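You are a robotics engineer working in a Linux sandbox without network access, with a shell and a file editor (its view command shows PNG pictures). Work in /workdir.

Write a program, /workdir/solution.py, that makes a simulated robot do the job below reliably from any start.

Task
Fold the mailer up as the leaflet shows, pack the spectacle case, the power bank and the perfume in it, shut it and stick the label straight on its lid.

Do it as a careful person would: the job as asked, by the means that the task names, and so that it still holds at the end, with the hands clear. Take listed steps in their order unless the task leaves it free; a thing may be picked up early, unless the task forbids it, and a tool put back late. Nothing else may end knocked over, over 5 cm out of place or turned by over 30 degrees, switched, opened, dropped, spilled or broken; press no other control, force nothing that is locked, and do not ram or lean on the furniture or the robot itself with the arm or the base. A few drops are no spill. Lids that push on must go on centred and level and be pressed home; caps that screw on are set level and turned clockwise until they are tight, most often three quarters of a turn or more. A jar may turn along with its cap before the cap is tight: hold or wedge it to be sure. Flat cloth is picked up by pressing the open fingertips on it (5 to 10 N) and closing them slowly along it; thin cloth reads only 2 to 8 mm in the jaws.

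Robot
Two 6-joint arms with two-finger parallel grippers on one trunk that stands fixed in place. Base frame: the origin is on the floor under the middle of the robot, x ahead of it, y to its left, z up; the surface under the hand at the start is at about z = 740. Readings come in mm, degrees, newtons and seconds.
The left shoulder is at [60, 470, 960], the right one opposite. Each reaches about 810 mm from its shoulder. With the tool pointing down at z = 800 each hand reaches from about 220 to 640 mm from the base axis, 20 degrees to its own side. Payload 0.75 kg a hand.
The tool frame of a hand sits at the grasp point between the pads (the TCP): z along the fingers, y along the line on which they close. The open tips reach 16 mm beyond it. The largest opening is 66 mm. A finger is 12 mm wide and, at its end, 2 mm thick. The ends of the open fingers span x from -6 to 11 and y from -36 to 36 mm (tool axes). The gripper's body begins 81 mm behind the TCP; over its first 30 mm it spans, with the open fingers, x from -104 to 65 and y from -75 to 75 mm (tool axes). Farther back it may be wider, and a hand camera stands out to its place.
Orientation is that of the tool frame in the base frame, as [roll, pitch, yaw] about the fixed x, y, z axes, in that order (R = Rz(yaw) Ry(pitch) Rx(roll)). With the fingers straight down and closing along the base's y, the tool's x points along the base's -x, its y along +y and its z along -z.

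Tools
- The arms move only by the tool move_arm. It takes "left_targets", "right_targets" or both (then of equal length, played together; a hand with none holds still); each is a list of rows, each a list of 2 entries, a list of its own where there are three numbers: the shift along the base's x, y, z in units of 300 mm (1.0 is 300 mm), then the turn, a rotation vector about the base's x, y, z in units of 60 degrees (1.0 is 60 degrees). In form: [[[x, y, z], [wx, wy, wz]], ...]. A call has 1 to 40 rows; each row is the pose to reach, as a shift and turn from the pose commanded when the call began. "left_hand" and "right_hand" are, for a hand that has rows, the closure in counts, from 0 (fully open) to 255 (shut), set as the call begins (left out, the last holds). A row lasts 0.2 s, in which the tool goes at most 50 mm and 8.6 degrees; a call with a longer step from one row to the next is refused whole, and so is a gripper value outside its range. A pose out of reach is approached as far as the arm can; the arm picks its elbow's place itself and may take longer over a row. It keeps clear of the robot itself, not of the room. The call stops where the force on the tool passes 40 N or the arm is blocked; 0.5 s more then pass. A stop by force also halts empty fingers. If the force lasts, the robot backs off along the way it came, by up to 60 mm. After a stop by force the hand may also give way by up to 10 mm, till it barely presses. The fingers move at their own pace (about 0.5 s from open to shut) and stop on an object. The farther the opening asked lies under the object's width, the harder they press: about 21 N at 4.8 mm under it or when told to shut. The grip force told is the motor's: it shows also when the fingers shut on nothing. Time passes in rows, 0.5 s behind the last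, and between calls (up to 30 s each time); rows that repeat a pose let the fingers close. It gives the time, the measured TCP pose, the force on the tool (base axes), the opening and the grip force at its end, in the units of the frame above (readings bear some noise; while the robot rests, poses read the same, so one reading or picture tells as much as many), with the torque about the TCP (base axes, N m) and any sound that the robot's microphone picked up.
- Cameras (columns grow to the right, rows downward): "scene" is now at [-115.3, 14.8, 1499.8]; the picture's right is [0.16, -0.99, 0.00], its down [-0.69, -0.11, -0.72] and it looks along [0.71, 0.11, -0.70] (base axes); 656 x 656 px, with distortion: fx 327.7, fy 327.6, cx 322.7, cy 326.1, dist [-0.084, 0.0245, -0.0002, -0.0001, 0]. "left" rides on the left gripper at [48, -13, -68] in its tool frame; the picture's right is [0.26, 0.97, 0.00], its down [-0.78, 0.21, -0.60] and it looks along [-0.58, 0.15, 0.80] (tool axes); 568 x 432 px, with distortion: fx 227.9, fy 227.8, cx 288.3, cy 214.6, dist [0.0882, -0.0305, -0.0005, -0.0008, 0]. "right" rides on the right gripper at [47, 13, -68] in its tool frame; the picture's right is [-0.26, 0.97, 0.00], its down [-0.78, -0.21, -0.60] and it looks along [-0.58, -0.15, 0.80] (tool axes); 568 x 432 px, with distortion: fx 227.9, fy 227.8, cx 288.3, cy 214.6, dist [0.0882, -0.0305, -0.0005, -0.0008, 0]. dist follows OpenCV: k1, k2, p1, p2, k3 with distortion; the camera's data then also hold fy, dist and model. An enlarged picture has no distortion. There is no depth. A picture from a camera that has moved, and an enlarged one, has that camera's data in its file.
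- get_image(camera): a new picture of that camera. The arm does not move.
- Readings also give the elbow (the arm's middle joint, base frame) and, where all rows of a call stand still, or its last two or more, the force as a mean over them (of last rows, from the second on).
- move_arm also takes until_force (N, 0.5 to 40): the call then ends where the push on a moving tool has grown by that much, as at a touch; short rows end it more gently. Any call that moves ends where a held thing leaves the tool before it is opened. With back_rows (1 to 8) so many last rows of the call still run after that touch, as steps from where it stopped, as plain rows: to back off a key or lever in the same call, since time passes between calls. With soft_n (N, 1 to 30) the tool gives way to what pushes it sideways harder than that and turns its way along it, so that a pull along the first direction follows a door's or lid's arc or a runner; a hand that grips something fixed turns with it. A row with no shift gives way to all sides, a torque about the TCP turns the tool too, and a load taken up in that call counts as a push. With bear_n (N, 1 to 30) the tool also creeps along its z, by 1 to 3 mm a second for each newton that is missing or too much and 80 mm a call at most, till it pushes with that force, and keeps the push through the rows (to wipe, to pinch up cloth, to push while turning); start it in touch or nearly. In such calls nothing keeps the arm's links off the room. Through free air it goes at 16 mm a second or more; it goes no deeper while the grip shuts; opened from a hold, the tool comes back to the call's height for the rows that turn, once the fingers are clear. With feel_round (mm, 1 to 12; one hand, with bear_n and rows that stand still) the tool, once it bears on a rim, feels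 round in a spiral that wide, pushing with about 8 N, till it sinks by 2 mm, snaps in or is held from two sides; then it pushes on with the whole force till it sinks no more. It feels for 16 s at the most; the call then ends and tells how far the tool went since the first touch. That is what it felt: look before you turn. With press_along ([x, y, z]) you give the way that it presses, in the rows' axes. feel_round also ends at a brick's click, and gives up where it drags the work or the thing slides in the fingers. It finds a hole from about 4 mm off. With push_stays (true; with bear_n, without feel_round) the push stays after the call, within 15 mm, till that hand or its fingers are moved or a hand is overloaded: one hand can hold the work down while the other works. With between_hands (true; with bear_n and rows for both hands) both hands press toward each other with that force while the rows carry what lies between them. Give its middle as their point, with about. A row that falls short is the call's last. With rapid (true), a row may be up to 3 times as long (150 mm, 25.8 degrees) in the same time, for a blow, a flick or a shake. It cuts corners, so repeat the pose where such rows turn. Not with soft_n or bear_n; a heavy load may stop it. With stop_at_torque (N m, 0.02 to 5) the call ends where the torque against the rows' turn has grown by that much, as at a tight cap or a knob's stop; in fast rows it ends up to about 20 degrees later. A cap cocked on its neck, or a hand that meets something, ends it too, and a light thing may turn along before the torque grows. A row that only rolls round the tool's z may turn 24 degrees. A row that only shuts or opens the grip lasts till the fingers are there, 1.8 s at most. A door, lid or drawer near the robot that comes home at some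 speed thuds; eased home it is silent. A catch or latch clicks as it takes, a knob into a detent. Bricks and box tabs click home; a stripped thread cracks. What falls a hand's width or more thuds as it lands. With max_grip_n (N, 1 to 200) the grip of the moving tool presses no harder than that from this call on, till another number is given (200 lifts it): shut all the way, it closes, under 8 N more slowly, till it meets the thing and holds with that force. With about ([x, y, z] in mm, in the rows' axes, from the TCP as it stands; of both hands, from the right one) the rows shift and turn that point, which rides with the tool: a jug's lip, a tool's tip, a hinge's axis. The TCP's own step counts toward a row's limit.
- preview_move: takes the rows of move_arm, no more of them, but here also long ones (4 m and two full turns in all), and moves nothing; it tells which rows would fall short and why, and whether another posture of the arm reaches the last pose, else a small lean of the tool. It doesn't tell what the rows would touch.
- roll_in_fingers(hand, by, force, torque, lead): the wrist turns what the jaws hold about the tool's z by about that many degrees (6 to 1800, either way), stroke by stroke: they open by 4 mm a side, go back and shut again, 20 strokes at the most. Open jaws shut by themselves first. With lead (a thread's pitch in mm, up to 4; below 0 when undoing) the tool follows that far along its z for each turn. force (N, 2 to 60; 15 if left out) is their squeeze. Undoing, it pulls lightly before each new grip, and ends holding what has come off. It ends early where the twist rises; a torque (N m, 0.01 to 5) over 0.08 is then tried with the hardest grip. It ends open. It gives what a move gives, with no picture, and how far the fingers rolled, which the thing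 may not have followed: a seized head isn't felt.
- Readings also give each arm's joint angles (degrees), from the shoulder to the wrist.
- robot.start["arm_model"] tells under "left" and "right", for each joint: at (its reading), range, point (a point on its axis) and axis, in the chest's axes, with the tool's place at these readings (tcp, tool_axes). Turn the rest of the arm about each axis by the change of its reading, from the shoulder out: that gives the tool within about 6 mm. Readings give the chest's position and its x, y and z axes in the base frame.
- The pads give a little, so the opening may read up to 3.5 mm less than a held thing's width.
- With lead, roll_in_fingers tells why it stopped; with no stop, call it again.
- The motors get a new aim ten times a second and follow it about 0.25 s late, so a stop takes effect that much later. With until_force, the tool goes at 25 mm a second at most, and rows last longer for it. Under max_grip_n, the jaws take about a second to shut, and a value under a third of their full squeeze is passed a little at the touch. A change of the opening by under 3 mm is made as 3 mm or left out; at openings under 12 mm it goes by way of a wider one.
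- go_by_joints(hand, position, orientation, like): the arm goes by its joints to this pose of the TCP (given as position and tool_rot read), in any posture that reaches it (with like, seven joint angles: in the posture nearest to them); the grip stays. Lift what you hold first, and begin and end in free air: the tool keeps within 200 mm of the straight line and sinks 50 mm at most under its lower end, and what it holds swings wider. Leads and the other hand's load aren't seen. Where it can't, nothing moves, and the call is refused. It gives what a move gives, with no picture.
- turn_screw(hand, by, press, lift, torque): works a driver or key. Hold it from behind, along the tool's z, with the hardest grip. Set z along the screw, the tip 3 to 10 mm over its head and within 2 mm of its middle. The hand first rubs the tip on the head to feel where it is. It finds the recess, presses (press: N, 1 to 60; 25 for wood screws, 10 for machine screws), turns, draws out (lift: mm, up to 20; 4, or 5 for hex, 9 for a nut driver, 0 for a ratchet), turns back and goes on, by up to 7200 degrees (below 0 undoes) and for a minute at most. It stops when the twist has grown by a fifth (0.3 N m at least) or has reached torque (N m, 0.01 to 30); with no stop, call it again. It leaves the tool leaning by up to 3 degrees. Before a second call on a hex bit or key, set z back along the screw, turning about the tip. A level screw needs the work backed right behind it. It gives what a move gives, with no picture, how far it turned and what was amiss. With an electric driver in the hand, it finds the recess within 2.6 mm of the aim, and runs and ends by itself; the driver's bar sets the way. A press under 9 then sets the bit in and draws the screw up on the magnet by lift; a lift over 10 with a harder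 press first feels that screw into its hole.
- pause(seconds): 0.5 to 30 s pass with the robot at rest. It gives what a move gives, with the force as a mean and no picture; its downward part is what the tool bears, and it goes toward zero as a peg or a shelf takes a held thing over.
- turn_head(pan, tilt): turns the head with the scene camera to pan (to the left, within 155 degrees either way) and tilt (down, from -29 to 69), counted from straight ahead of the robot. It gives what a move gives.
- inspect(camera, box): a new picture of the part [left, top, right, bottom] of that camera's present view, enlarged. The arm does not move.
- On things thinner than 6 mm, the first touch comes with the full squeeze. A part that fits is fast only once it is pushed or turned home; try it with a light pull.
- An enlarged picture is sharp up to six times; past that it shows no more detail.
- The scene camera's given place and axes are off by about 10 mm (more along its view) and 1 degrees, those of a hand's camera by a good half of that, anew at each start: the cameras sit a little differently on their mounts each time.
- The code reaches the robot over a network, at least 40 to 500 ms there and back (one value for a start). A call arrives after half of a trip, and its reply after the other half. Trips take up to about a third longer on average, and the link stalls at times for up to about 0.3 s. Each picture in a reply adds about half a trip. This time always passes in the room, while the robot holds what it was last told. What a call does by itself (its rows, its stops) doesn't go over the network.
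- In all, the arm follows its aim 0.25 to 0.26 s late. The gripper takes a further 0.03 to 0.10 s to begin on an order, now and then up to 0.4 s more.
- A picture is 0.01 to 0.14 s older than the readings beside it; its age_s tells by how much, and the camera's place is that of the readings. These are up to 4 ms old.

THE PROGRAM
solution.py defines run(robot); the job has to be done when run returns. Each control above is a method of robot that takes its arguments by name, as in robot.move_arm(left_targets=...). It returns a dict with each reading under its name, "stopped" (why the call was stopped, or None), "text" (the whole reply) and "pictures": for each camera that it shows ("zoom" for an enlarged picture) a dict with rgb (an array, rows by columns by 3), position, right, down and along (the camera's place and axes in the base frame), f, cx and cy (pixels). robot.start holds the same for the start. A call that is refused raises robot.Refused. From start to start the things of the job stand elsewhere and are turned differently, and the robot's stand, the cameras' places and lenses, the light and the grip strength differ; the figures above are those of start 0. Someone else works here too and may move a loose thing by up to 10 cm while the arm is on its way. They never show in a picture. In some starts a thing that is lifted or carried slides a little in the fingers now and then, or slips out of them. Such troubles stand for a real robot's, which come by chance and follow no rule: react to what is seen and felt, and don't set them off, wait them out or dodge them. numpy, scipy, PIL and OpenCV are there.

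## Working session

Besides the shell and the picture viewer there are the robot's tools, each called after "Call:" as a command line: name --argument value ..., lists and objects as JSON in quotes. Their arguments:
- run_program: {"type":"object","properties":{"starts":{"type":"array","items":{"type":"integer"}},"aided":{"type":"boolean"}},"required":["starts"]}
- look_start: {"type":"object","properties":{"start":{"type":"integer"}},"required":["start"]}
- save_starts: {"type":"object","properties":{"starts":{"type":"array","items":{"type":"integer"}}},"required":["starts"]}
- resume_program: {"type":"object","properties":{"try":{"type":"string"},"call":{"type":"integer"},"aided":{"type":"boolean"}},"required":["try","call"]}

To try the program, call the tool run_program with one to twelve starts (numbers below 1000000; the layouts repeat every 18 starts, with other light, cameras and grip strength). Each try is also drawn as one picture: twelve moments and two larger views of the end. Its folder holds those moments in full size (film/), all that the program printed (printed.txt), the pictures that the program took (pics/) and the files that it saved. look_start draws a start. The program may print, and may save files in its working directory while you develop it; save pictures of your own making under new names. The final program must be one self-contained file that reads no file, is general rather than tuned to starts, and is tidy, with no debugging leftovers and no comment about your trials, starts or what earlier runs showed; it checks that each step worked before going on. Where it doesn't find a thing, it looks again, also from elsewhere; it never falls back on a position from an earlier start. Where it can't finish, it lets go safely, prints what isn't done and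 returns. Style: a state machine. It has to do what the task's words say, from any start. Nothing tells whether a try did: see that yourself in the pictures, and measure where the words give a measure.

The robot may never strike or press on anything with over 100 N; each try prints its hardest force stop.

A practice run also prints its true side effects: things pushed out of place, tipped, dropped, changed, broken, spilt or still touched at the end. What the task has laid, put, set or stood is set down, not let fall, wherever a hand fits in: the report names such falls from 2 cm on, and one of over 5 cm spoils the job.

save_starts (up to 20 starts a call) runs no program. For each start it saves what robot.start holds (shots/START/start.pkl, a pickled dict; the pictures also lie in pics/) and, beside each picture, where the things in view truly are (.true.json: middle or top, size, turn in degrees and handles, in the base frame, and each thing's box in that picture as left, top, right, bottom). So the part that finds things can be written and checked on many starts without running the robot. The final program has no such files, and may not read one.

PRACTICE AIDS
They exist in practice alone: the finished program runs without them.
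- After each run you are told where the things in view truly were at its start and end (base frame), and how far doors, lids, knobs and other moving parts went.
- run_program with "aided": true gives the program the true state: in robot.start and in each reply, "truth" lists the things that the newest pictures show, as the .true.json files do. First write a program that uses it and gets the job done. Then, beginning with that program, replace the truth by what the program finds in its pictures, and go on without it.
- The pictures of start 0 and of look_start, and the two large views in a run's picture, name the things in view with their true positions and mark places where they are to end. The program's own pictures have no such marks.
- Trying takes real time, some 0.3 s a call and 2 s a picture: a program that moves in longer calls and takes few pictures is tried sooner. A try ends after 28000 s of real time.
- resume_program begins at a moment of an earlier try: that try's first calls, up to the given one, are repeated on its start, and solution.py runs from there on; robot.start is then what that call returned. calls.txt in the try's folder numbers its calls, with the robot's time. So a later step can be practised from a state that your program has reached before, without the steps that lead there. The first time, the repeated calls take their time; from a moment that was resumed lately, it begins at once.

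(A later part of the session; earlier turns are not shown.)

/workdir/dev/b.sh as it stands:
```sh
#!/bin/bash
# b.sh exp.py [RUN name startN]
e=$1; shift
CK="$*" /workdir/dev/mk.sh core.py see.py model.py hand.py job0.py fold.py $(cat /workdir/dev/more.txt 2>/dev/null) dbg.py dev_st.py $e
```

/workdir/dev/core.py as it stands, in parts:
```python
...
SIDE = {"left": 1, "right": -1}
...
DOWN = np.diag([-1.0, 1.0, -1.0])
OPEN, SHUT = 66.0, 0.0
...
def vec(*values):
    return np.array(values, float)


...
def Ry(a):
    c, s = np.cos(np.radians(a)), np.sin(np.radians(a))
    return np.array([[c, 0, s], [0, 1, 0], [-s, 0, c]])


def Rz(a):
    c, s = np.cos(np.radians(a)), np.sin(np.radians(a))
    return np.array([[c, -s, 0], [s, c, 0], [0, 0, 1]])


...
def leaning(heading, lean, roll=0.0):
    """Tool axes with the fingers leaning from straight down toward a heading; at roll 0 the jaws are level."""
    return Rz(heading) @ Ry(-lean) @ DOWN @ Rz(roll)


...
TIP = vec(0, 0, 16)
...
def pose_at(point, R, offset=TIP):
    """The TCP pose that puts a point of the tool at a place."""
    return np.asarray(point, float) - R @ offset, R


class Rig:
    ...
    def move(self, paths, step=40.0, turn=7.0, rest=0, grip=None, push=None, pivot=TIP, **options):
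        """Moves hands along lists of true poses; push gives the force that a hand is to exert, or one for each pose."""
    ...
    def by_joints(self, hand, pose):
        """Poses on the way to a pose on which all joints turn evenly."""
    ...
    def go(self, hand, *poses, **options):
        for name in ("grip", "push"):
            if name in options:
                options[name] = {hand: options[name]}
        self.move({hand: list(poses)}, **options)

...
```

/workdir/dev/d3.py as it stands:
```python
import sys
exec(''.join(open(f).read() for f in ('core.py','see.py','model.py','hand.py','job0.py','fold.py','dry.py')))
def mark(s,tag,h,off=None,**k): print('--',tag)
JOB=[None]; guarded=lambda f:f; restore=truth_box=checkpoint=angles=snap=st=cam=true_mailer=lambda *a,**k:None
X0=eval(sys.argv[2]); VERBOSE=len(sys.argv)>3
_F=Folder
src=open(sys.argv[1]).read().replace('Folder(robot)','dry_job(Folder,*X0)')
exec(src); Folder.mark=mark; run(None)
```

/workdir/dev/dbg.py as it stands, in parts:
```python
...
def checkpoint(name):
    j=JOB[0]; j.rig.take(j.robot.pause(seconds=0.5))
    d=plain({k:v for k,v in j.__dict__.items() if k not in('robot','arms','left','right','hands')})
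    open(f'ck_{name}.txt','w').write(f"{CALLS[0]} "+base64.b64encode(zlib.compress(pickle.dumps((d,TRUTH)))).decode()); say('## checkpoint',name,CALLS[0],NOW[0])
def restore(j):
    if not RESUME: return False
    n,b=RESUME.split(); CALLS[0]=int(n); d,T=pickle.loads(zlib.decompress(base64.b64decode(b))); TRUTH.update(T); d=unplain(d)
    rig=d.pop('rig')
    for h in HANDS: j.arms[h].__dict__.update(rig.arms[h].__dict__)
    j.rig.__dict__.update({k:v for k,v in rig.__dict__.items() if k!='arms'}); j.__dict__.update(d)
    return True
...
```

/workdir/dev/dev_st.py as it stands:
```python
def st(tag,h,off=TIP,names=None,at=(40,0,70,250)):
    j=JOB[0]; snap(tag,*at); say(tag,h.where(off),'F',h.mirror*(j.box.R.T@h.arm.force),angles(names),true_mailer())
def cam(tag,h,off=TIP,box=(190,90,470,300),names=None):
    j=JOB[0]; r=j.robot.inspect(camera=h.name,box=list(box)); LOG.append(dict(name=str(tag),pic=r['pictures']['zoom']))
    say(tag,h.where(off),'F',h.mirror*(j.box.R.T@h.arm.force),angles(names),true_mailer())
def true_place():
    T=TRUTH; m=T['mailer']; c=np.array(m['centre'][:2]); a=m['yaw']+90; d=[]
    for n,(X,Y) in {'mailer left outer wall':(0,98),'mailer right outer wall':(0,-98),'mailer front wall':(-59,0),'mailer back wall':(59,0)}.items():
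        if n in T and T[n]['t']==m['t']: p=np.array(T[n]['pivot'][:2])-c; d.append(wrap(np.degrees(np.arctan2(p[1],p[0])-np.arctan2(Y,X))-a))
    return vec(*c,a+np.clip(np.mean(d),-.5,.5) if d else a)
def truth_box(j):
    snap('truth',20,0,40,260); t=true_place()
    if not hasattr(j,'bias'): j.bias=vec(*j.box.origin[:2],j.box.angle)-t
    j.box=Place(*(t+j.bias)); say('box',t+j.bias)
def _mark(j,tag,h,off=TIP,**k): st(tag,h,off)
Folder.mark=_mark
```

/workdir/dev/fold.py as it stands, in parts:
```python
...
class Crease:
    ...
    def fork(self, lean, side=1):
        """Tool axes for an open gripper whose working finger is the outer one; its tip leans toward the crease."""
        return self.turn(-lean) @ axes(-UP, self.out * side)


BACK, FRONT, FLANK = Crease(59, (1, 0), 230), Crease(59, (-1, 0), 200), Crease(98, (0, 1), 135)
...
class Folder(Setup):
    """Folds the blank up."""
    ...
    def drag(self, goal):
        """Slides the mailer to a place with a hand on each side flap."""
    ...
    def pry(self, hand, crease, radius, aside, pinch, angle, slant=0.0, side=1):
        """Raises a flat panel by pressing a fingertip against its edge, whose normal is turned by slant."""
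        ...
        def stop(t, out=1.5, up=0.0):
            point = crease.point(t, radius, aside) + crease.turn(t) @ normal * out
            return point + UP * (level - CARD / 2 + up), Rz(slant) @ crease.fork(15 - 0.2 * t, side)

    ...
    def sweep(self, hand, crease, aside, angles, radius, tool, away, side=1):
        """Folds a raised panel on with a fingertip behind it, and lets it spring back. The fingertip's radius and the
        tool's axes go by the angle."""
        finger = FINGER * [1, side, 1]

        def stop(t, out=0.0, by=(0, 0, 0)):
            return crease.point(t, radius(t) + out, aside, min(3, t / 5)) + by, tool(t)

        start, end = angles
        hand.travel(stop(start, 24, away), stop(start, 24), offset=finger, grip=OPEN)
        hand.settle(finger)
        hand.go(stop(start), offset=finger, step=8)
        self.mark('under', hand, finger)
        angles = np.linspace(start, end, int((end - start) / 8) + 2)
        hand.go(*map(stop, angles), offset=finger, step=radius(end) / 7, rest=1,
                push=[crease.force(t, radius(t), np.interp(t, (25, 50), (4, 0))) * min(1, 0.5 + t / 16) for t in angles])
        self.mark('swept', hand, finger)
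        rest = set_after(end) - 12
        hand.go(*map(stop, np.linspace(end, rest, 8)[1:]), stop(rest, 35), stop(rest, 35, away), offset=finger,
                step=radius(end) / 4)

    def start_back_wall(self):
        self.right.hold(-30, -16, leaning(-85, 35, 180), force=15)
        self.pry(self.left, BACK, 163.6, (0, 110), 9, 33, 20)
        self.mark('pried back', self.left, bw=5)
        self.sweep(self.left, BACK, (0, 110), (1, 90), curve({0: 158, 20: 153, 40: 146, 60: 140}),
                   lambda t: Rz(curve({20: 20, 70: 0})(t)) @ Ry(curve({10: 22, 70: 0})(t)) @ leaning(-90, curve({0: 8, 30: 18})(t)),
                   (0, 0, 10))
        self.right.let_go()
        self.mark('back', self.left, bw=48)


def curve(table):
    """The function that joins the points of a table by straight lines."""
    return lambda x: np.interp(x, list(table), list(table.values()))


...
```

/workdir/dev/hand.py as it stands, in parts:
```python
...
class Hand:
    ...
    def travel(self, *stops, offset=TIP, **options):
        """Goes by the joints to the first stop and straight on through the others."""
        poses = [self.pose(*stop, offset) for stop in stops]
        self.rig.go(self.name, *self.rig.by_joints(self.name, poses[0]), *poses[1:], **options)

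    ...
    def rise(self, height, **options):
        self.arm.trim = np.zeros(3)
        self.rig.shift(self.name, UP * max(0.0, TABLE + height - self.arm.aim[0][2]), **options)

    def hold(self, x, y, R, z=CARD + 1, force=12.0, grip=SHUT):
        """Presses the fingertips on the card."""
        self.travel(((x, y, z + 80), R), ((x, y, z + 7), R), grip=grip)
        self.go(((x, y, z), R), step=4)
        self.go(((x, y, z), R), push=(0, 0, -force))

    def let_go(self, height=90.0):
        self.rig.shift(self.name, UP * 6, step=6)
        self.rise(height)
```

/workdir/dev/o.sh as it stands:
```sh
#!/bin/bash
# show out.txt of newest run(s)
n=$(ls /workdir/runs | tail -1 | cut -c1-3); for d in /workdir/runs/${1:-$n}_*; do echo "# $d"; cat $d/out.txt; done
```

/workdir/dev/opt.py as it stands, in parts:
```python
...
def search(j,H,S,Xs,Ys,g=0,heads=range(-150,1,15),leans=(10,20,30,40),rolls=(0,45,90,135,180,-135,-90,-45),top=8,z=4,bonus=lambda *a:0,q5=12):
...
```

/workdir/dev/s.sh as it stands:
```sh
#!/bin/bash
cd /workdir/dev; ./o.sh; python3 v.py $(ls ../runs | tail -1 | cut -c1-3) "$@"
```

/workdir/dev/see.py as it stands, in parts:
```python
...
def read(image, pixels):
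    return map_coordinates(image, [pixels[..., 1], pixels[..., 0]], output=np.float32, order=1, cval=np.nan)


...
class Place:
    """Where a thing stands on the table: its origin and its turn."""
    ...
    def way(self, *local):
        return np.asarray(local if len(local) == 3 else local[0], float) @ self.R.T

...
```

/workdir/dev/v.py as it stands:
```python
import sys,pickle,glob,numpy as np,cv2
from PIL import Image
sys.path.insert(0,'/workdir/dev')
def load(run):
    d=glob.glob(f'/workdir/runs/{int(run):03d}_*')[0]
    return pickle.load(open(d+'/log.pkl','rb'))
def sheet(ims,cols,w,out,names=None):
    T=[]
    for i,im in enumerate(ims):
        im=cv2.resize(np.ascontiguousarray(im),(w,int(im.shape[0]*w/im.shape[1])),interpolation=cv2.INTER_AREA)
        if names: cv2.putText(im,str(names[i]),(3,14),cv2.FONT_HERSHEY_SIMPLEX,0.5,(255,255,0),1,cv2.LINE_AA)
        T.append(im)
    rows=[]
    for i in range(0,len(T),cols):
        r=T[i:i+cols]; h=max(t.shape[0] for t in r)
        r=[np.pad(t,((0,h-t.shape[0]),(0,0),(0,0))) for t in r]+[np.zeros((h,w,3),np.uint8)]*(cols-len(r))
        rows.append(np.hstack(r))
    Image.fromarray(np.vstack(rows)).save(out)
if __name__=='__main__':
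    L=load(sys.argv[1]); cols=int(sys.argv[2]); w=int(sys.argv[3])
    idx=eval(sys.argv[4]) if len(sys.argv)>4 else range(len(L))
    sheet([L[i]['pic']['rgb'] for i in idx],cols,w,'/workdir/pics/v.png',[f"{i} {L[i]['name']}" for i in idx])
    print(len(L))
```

Call:
resume_program --try "025_start8" --call 53 --aided true

```text
start 8: the program ran to its end; ended at 163 s after 39 calls; force stops 0; side effects: none; picture: runs/029_start8/film.png
truly, at the start (base frame, mm): mailer middle [331.0, 29.0, 741.0], turned -85.0 degrees; spectacle case middle [365.0, 404.0, 753.0], turned -94.0 degrees; mailer inside top [335.0, 29.0, 743.0], turned -85.0 degrees; power bank middle [522.0, 293.0, 750.0], turned -154.0 degrees; perfume middle [411.0, 292.0, 753.0], turned -17.0 degrees; label middle [397.0, -391.0, 815.0], turned -86.0 degrees; mailer left inner wall middle [315.0, 227.0, 741.0], turned to 0.0 degrees (shut 90.0, open 0.0); mailer right front ear middle [251.0, -99.0, 741.0], turned to -0.0 degrees (shut 90.0, open 0.0); mailer right outer wall middle [341.0, -101.0, 741.0], turned to -0.0 degrees (shut 90.0, open 0.0); mailer left wall top middle [318.0, 193.0, 741.0], turned to 0.0 degrees (shut 90.0, open 0.0); mailer front wall middle [241.0, 21.0, 741.0], turned to 0.0 degrees (shut 90.0, open 0.0); mailer left back ear middle [410.0, 156.0, 741.0], turned to 0.0 degrees (shut 90.0, open 0.0); mailer right wall top middle [343.0, -136.0, 741.0], turned to 0.0 degrees (shut 90.0, open 0.0); mailer left lid wing middle [501.0, 153.0, 741.0], turned to 0.0 degrees (shut 90.0, open 0.0); mailer right inner wall middle [346.0, -170.0, 741.0], turned to 0.0 degrees (shut 90.0, open 0.0); mailer left outer wall middle [320.0, 158.0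, 741.0], turned to -0.0 degrees (shut 90.0, open 0.0)
truly, at the end (base frame, mm): mailer middle [310.0, 2.0, 741.0], turned -73.0 degrees; spectacle case middle [365.0, 404.0, 753.0], turned -94.0 degrees; mailer inside top [314.0, 4.0, 743.0], turned -73.0 degrees; power bank middle [522.0, 293.0, 750.0], turned -154.0 degrees; perfume middle [411.0, 292.0, 753.0], turned -17.0 degrees; label middle [397.0, -391.0, 815.0], turned -86.0 degrees; mailer left lid wing middle [426.0, 154.0, 815.0], turned to 1.4 degrees (shut 90.0, open 0.0); mailer front wall middle [224.0, -24.0, 742.0], turned to 0.4 degrees (shut 90.0, open 0.0); mailer tuck flap middle [521.0, 67.0, 869.0], turned to 0.9 degrees (shut 90.0, open 0.0); mailer lid middle [459.0, 48.0, 814.0], turned to 5.3 degrees (shut 90.0, open 0.0); mailer back wall middle [392.0, 28.0, 759.0], turned to 34.6 degrees (shut 90.0, open 0.0); mailer left back ear middle [355.0, 143.0, 759.0], turned to 0.0 degrees (shut 90.0, open 0.0); mailer left outer wall middle [272.0, 127.0, 742.0], turned to 0.1 degrees (shut 90.0, open 0.0); mailer left front ear middle [190.0, 92.0, 742.0], turned to 0.0 degrees (shut 90.0, open 0.0); mailer right front ear middle [261.0, -140.0, 742.0], turned to 0.0 degrees (shut 90.0, open 0.0); mailer right outer wall middle [349.0, -122.0, 742.0], turned to 0.1 degrees (shut 90.0, open 0.0)
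truly, parts that move: mailer left inner wall turns from 90 (shut) to 0 (open) degrees: 0 at the start, 0 to 0 on the way, -0 at the end; mailer right front ear turns from 90 (shut) to 0 (open) degrees: -0 at the start, -0 to -0 on the way, 0 at the end; mailer right outer wall turns from 90 (shut) to 0 (open) degrees: -0 at the start, -0 to 0.1 on the way, 0.1 at the end; mailer left wall top turns from 90 (shut) to 0 (open) degrees: 0 at the start, 0 to 0.4 on the way, 0.4 at the end; mailer front wall turns from 90 (shut) to 0 (open) degrees: 0 at the start, 0 to 0.4 on the way, 0.4 at the end; mailer left back ear turns from 90 (shut) to 0 (open) degrees: 0 at the start, 0 to 0 on the way, 0 at the end; mailer right wall top turns from 90 (shut) to 0 (open) degrees: 0 at the start, 0 to 0.3 on the way, 0.3 at the end; mailer left lid wing turns from 90 (shut) to 0 (open) degrees: 0 at the start, 0 to 6.7 on the way, 1.4 at the end
```

```bash
cd /workdir/dev; ./s.sh 5 300
```

```text
# /workdir/runs/029_start8
box [313.1   4.1  17.5]
## checkpoint a 62 113.1
land [226.4 113.1   2.2] F [-2.4  4.6 11.5]  [311.   4.  17.]
in [225.8 112.4   2.6] F [ 7.9  8.2 14. ]  [311.   4.  17.]
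pried [164.8  93.5  83.4] F [ 3.2 -4.2 -1.9] lid=2 [312.   4.  17.]
   polar [ 37.8 133.8] 163.6
pried back [189.4 102.2  78.2] F [-2.7  3.6 -0.3] lid=2 tf=1 [312.   4.  17.]
under [223.3 114.3   4.2] F [ 6.  -4.4  0.5] lid=2 tf=1 [312.   4.  17.]
swept [ 62.3 111.7 138.7] F [ 4.1 -4.   0. ] bw=81 llw=7 lid=14 tf=1 [311.   3.  17.]
back [182.  102.9 116.1] F [ 1.9 -2.2 -1.1] bw=35 llw=1 lid=5 tf=1 [310.   2.  17.]
box [313.1   4.1  17.7]
## checkpoint b 92 162.7
real 82 robot 162.7 calls 92
9
```

View /workdir/pics/v.png

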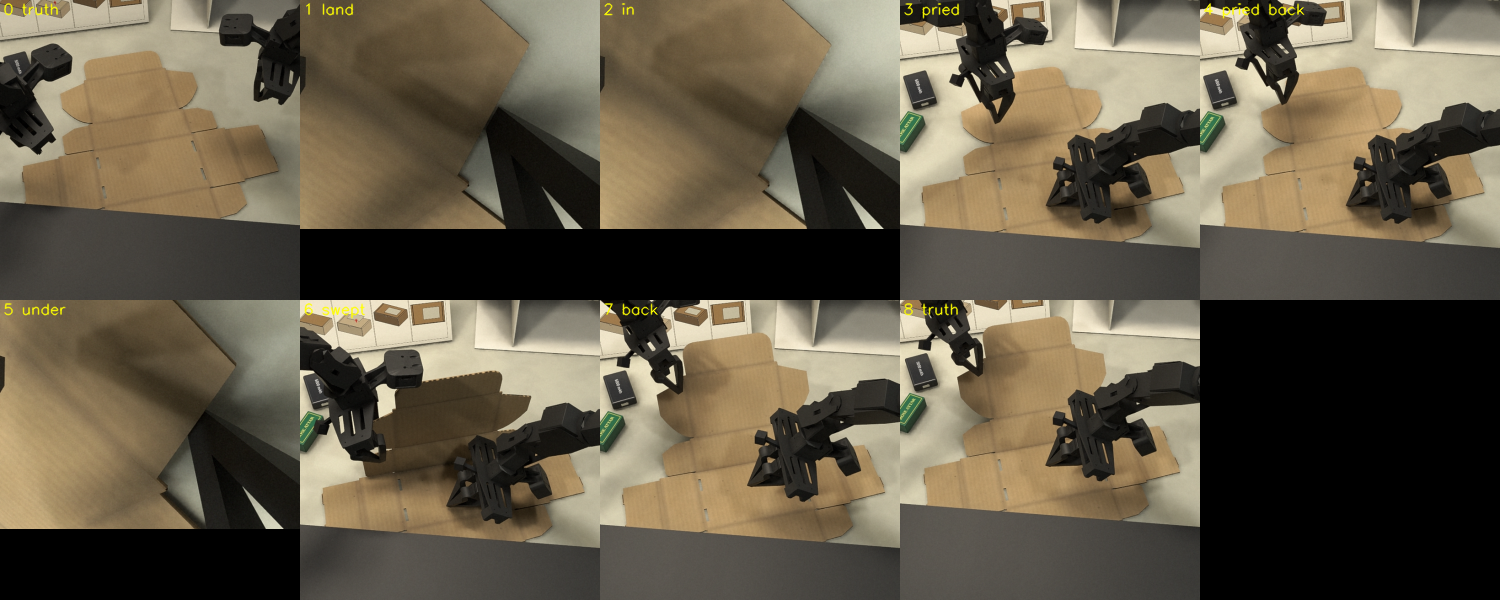

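```bash
cd /workdir/dev
python3 - <<'E'
s=open('fold.py').read()
a=s.index("    def start_back_wall("); b=s.index("def curve(")
s=s[:a]+'''    def clear(self):
        """Takes both hands out of the scene camera's way."""
        self.rig.move({hand.name: self.rig.by_joints(hand.name, pose_at(vec(self.box.origin[0] - 20, SIDE[hand.name] * 300, 900),
                                                                        Rz(SIDE[hand.name] * -90) @ Ry(-20) @ DOWN @ Rz(SIDE[hand.name] * -90)))
                       for hand in self.hands})

    def wing_fork(self, t):
        return Rz(curve({20: 20, 70: 0})(t)) @ Ry(curve({10: 22, 70: 0})(t)) @ leaning(-90, curve({0: 8, 30: 18})(t))

    def start_back_wall(self):
        self.right.hold(-30, -16, leaning(-85, 35, 180), force=15)
        self.pry(self.left, BACK, 163.6, (0, 110), 9, 22, 20)
        self.sweep(self.left, BACK, (0, 110), (1, 97), curve({0: 158, 20: 153, 40: 146, 90: 125}), self.wing_fork, (0, 0, 10))
        self.right.let_go()
        self.mark('back', self.left, bw=45)

    def start_front_wall(self):
        self.left.hold(35, 45, leaning(-90, 40, -135), force=18)
        self.pry(self.right, FRONT, 62.5, (0, -35), 12, 30, side=-1)
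        self.right.rise(150)
        self.left.let_go()
        self.mark('front', self.right, fw=10)

    def finish_back_wall(self):
        self.left.hold(0, 158, leaning(-90, 33), force=18, grip=OPEN)
        self.sweep(self.right, BACK, (0, 110), (30, 169), curve({30: 146, 90: 115, 130: 110}),
                   lambda t: leaning(-90, 22), (0, 50, 0))
        self.mark('back', self.right, bw=90)

    def finish_front_wall(self):
        self.right.go(((-20, 200, 200), leaning(-90, 22)))
        self.sweep(self.right, FRONT, (0, -72), (2, 170), curve({0: 57, 30: 53, 60: 48}),
                   lambda t: FRONT.fork(curve({20: 20, 90: 10, 150: 30})(t), -1) @ Ry(curve({0: 0, 40: 15})(t)), (0, 0, 70), -1)
        self.mark('front', self.right, fw=90)
        self.right.rise(200)
        self.left.let_go()


'''+s[b:]
open('fold.py','w').write(s)
E
cat > e21.py <<'E'
Folder.mark=lambda j,tag,h,off=TIP,**k: None if tag in('land','in','under') else st(tag,h,off)
@guarded
def run(robot):
    j=JOB[0]=Folder(robot); rig=j.rig; restore(j); L,R=j.hands
    j.clear(); truth_box(j)
    j.drag(Place(395,10,0)); j.clear(); truth_box(j); checkpoint('c')
    j.start_front_wall(); j.clear(); truth_box(j); checkpoint('d')
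    j.finish_back_wall(); j.finish_front_wall(); j.clear(); truth_box(j); checkpoint('e')
E
sed -i "s/^def mark.*/def mark(s,tag,h,off=None,**k): print('--',tag); state(**{dict(bw='back',fw='front').get(n,n):v for n,v in k.items()})/" d3.py
sed -i "s/^exec(src)/exec(sys.argv[3] if len(sys.argv)>3 and '(' in sys.argv[3] else ''); VERBOSE=sys.argv[-1]=='v'\nexec(src)/" d3.py
python3 d3.py e21.py 310,0,20 "state(back=40)" v | grep -v '^--\|drag' ; ./b.sh e21.py 029 b start8
```

```text
clear:843 l n=6 [ 84. 289. 160.] [ 23. -12. 135.  24.  52.   9.] 
clear:843 r n=6 [-121. -275.  160.] [ 23. -12. 135.  24.  52.   9.] 
clear:843 l n=9 [-20. 290. 160.] [ 17.   2. 119.  23.  55.   4.] 
clear:843 r n=9 [ -20. -310.  160.] [ 17.   2. 119.  23.  55.   4.] 
hold:651 l n=10 [35. 45. 11.] [37. 45. 91. 64. 35. 31.] 
hold:652 l n=2 [35. 45.  4.] [37. 46. 91. 65. 35. 29.] 
hold:653 l n=6 [35. 45.  4.] [37. 46. 91. 65. 35. 29.] 
pry:807 r n=17 [-95.  35.  18.] [ 70.  53.  62. -16.  61. -12.] 
pry:809 r n=2 [-95.  35.  10.] [ 70.  54.  62. -16.  60. -12.] 
pry:812 r n=5 [-90.  35.  10.] [ 70.  54.  61. -16.  60. -13.] other=22
pry:812 l n=5 [35. 45.  4.] [37. 46. 91. 65. 35. 29.] other=22
pry:815 r n=9 [-81.  35.  38.] [ 67.  54.  56.  -9.  67. -20.] other=15
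pry:815 l n=9 [35. 45.  4.] [37. 46. 91. 65. 35. 29.] other=16
   polar [30. 64.] 62.5
pry:818 r n=7 [-98.  35.  34.] [ 69.  52.  60. -11.  64. -16.] other=15
pry:818 l n=7 [35. 45.  4.] [37. 46. 91. 65. 35. 29.] other=16
start_front_wall:860 r n=3 [-98.  35. 134.] [ 69.  45.  53. -11.  78. -19.] 
let_go:656 l n=6 [35. 45. 10.] [37. 45. 91. 64. 35. 30.] 
let_go:657 l n=2 [35. 45. 78.] [37. 36. 92. 54. 39. 42.] 
clear:843 l n=18 [-20. 290. 160.] [ 17.   2. 119.  23.  55.   4.] 
clear:843 r n=18 [ -20. -310.  160.] [ 17.   2. 119.  23.  55.   4.] 
hold:651 l n=20 [  0. 158.  11.] [  29.   33.  113.   62.   33. -114.] 
hold:652 l n=2 [ -0. 158.   4.] [  29.   34.  113.   63.   32. -116.] items=4
hold:653 l n=6 [ -0. 158.   4.] [  29.   34.  113.   63.   32. -116.] items=4
sweep:829 r n=16 [ 174. -110.   84.] [ 30.  59.  39.  20.  72. -65.] far=-7 ROOM=11
sweep:831 r n=3 [ 153. -110.   72.] [ 31.  54.  51.  21.  65. -67.] far=0
sweep:834 r n=29 [ -82. -110.   25.] [ 49.  28. 113.  34.  26. -70.] r.wing/finger=-0
sweep:838 r n=11 [  60. -160.  154.] [ 31.  26.  86.  22.  58. -69.] 
finish_front_wall:871 r n=3 [ -20. -200.  200.] [ 32.   7. 105.  22.  58. -68.] 
sweep:829 r n=14 [-108.   72.   15.] [ 75.  61.  48. -21.  68.  -8.] platform=-5 ROOM=9
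sweep:831 r n=4 [-84.  72.  15.] [ 72.  63.  43. -21.  69. -11.] platform=-3 other=19 ROOM=7
resume 029_start8 call 92Traceback (most recent call last):
  File "/workdir/dev/d3.py", line 9, in <module>
    exec(src); Folder.mark=mark; run(None)
                                 ~~~^^^^^^
  File "<string>", line 8, in run
  File "<string>", line 872, in finish_front_wall
  File "<string>", line 834, in sweep
  File "<string>", line 634, in go
  File "<string>", line 934, in dry_move
  File "<string>", line 276, in move
  File "<string>", line 931, in dry_rows
  File "<string>", line 265, in rows_for
  File "<string>", line 185, in row_after
Trouble: the right hand does not reach
```

```bash
cd /workdir/dev; python3 - <<'E'
s=open('fold.py').read()
a=s.index("    def start_front_wall("); b=s.index("def curve(")
s=s[:a]+'''    def front_fork(self, t):
        return FRONT.fork(curve({20: 20, 90: 10, 150: 30})(t), -1) @ Ry(curve({0: 0, 40: -18})(t))

    def start_front_wall(self):
        self.left.hold(35, 40, leaning(-90, 40, -135), force=18)
        self.pry(self.right, FRONT, 62.5, (0, -25), 12, 24, side=-1)
        self.sweep(self.right, FRONT, (0, 40), (2, 105), curve({0: 57, 30: 53, 60: 48}), self.front_fork, (0, 0, 10), -1)
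        self.right.rise(150)
        self.left.let_go()
        self.mark('front', self.right, fw=54)

    def finish_back_wall(self):
        self.left.hold(0, 158, leaning(-90, 33), force=20, grip=OPEN)
        self.sweep(self.right, BACK, (0, 110), (30, 169), curve({30: 146, 90: 120, 130: 125}),
                   lambda t: leaning(-90, 22), (0, 50, 0))
        self.mark('back', self.right, bw=90)

    def finish_front_wall(self):
        self.right.go(((-20, 200, 200), leaning(-90, 22)))
        self.sweep(self.right, FRONT, (0, -20), (35, 170), curve({30: 53, 60: 48}), self.front_fork, (0, 0, 70), -1)
        self.mark('front', self.right, fw=90)
        self.right.rise(200)
        self.left.let_go()


'''+s[b:]
open('fold.py','w').write(s)
E
python3 d3.py e21.py 310,0,20 "state(back=40)" v | grep -v '^--\|drag\|clear\|let_go' ; ./b.sh e21.py 029 b start8
```

```text
hold:651 l n=10 [35. 40. 11.] [37. 45. 90. 63. 35. 32.] 
hold:652 l n=2 [35. 40.  4.] [37. 46. 90. 64. 35. 30.] 
hold:653 l n=6 [35. 40.  4.] [37. 46. 90. 64. 35. 30.] 
pry:807 r n=17 [-95.  25.  18.] [ 70.  51.  66. -17.  59. -12.] 
pry:809 r n=2 [-95.  25.  10.] [ 70.  52.  66. -17.  58. -12.] 
pry:812 r n=5 [-90.  25.  10.] [ 69.  52.  65. -17.  58. -12.] other=25
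pry:812 l n=5 [35. 40.  4.] [37. 46. 90. 64. 35. 30.] other=25
pry:815 r n=7 [-84.  25.  33.] [ 67.  51.  61. -10.  64. -18.] other=19
pry:815 l n=7 [35. 40.  4.] [37. 46. 90. 64. 35. 30.] other=20
   polar [24. 64.] 62.5
pry:818 r n=7 [-100.   25.   27.] [ 69.  50.  65. -13.  61. -15.] other=19
pry:818 l n=7 [35. 40.  4.] [37. 46. 90. 64. 35. 30.] other=21
sweep:829 r n=4 [-108.  -40.   15.] [ 71.  39.  92. -27.  45.  -1.] platform=-5
sweep:831 r n=4 [-84. -40.  15.] [ 68.  41.  89. -26.  45.  -4.] platform=-3
sweep:834 r n=23 [-17. -40.  57.] [ 55.  34.  93.  -2.  30. -36.] 
sweep:838 r n=12 [-92. -40.  77.] [ 64.  26. 104. -14.  28. -18.] 
start_front_wall:864 r n=2 [-92. -40. 135.] [ 64.  20. 101. -11.  37. -22.] 
hold:651 l n=20 [  0. 158.  11.] [  29.   33.  113.   62.   33. -114.] 
hold:652 l n=2 [ -0. 158.   4.] [  29.   34.  113.   63.   32. -116.] items=4
hold:653 l n=7 [ -0. 158.   4.] [  29.   34.  113.   63.   32. -116.] items=4
sweep:829 r n=16 [ 174. -110.   84.] [ 30.  59.  39.  20.  72. -65.] far=-7 ROOM=11
sweep:831 r n=3 [ 153. -110.   72.] [ 31.  54.  51.  21.  65. -67.] far=0
sweep:834 r n=26 [ -97. -110.   28.] [ 51.  26. 115.  34.  25. -69.] r.wing/finger=-0
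sweep:838 r n=11 [  61. -160.  157.] [ 31.  25.  86.  22.  59. -69.] 
finish_front_wall:875 r n=3 [ -20. -200.  200.] [ 32.   7. 105.  22.  58. -68.] 
sweep:829 r n=12 [-91.  20.  53.] [ 68.  38.  87. -17.  35. -12.] 
sweep:831 r n=3 [-71.  20.  39.] [ 66.  40.  85. -16.  34. -15.] 
sweep:834 r n=26 [17. 20. 30.] [ 60.  46.  80. -35.  27.  -7.] l.front/finger=-1
sweep:838 r n=17 [-46.  20. 159.] [ 60.  32.  74.  -1.  53. -31.] 
finish_front_wall:878 r n=1 [-46.  20. 185.] [ 60.  31.  71.  -1.  57. -31.] 
resume 029_start8 call 92
```

```bash
cd /workdir/dev; python3 - <<'E'
s=open('fold.py').read()
s=s.replace("hand.travel(stop(start, 24, away), stop(start, 24), offset=finger, grip=OPEN)","hand.travel(stop(start, 12 + start / 3, away), stop(start, 12 + start / 3), offset=finger, grip=OPEN)")
open('fold.py','w').write(s)
E
./b.sh e21.py 029 b start8
```

```text
resume 029_start8 call 92
```

Call:
resume_program --try "029_start8" --call 92 --aided true

```text
start 8: the program ran to its end; ended at 298 s after 65 calls; force stops 0; side effects: none; picture: runs/030_start8/film.png
truly, at the start (base frame, mm): mailer middle [331.0, 29.0, 741.0], turned -85.0 degrees; spectacle case middle [365.0, 404.0, 753.0], turned -94.0 degrees; mailer inside top [335.0, 29.0, 743.0], turned -85.0 degrees; power bank middle [522.0, 293.0, 750.0], turned -154.0 degrees; perfume middle [411.0, 292.0, 753.0], turned -17.0 degrees; label middle [397.0, -391.0, 815.0], turned -86.0 degrees; mailer left inner wall middle [315.0, 227.0, 741.0], turned to 0.0 degrees (shut 90.0, open 0.0); mailer right front ear middle [251.0, -99.0, 741.0], turned to -0.0 degrees (shut 90.0, open 0.0); mailer right outer wall middle [341.0, -101.0, 741.0], turned to -0.0 degrees (shut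 90.0, open 0.0); mailer left wall top middle [318.0, 193.0, 741.0], turned to 0.0 degrees (shut 90.0, open 0.0); mailer front wall middle [241.0, 21.0, 741.0], turned to 0.0 degrees (shut 90.0, open 0.0); mailer left back ear middle [410.0, 156.0, 741.0], turned to 0.0 degrees (shut 90.0, open 0.0); mailer right wall top middle [343.0, -136.0, 741.0], turned to 0.0 degrees (shut 90.0, open 0.0); mailer left lid wing middle [501.0, 153.0, 741.0], turned to 0.0 degrees (shut 90.0, open 0.0); mailer right inner wall middle [346.0, -170.0, 741.0], turned to 0.0 degrees (shut 90.0, open 0.0); mailer left outer wall middle [320.0, 158.0, 741.0], turned to -0.0 degrees (shut 90.0, open 0.0)
truly, at the end (base frame, mm): mailer middle [387.0, 1.0, 742.0], turned -88.0 degrees; spectacle case middle [365.0, 404.0, 753.0], turned -94.0 degrees; mailer inside top [391.0, 1.0, 743.0], turned -88.0 degrees; power bank middle [522.0, 293.0, 750.0], turned -154.0 degrees; perfume middle [411.0, 292.0, 753.0], turned -17.0 degrees; label middle [397.0, -391.0, 815.0], turned -86.0 degrees; label feeder middle [447.0, -388.0, 777.0], turned -86.0 degrees; mailer left inner wall middle [380.0, 200.0, 742.0], turned to 0.7 degrees (shut 90.0, open 0.0); mailer right inner wall middle [395.0, -198.0, 742.0], turned to 0.0 degrees (shut 90.0, open 0.0); mailer left lid wing middle [460.0, 114.0, 860.0], turned to 1.3 degrees (shut 90.0, open 0.0); mailer left wall top middle [381.0, 165.0, 742.0], turned to -0.4 degrees (shut 90.0, open 0.0); mailer right wall top middle [393.0, -164.0, 742.0], turned to 0.3 degrees (shut 90.0, open 0.0); mailer right lid wing middle [461.0, -106.0, 860.0], turned to 18.7 degrees (shut 90.0, open 0.0); mailer left back ear middle [451.0, 124.0, 770.0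], turned to -1.0 degrees (shut 90.0, open 0.0); mailer left outer wall middle [382.0, 131.0, 742.0], turned to 0.0 degrees (shut 90.0, open 0.0); mailer right outer wall middle [392.0, -129.0, 742.0], turned to 0.1 degrees (shut 90.0, open 0.0)
truly, parts that move: mailer left inner wall turns from 90 (shut) to 0 (open) degrees: 0 at the start, 0 to 0.7 on the way, 0.7 at the end; mailer right front ear turns from 90 (shut) to 0 (open) degrees: -0 at the start, -0 to 0.2 on the way, 0.2 at the end; mailer right outer wall turns from 90 (shut) to 0 (open) degrees: -0 at the start, -0 to 0.1 on the way, 0.1 at the end; mailer left wall top turns from 90 (shut) to 0 (open) degrees: 0 at the start, -0.5 to 0.4 on the way, -0.4 at the end; mailer front wall turns from 90 (shut) to 0 (open) degrees: 0 at the start, 0 to 0.4 on the way, 0 at the end; mailer left back ear turns from 90 (shut) to 0 (open) degrees: 0 at the start, -5.4 to 0 on the way, -1 at the end; mailer right wall top turns from 90 (shut) to 0 (open) degrees: 0 at the start, 0 to 0.3 on the way, 0.3 at the end; mailer left lid wing turns from 90 (shut) to 0 (open) degrees: 0 at the start, 0 to 6.7 on the way, 1.3 at the end
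```

```bash
cd /workdir/dev; ./s.sh 4 360
```

```text
# /workdir/runs/030_start8
box [313.1   4.1  17.6]
box [390.1   5.1   3.1]
## checkpoint c 104 187.1
pried [-72.   -1.5  23.7] F [ 1.1  1.  -2.6] bw=30 llw=1 lid=4 tf=1? [388.   2.   3.]
   polar [59.9 25.8] 62.5
swept [-36.1  43.8  55.3] F [ 1.1 -0.7  1.5] bw=30 llw=1? lid=4? tf=1? [387.   2.   3.]
front [-92.   39.2 133.7] F [ 0.1  0.2 -2.5] bw=30 llw=1 lid=4 tf=1? [387.   3.   3.]
box [390.1   5.1   3.2]
## checkpoint d 131 237.6
swept [-58.1 115.7  27.3] F [2.9 0.7 3.8] bw=33? lbe=-5 llw=1 lid=4? rlw=40 tf=1? [388.   0.   2.]
back [ 62.5 162.2 155.6] F [ 5.5 -1.2 -0.7] bw=33? lbe=-1 llw=1 lid=17 rbe=-1 rlw=19 tf=1 [388.   0.   2.]
swept [-11.7 -14.7   6.6] F [-2.3  4.3  2.2] bw=73 lbe=-1 liw=1 llw=1 lid=17 rbe=-1 rlw=19? tf=1? [388.   0.   2.]
front [-46.  -21.5 156. ] F [ 0.1 -0.4 -2.4] bw=73? lbe=-1 liw=1 llw=1 lid=17 rbe=-1? rlw=19 tf=1 [388.   0.   2.]
box [390.1   3.1   2.9]
## checkpoint e 157 297.8
real 157 robot 297.8 calls 157
11
```

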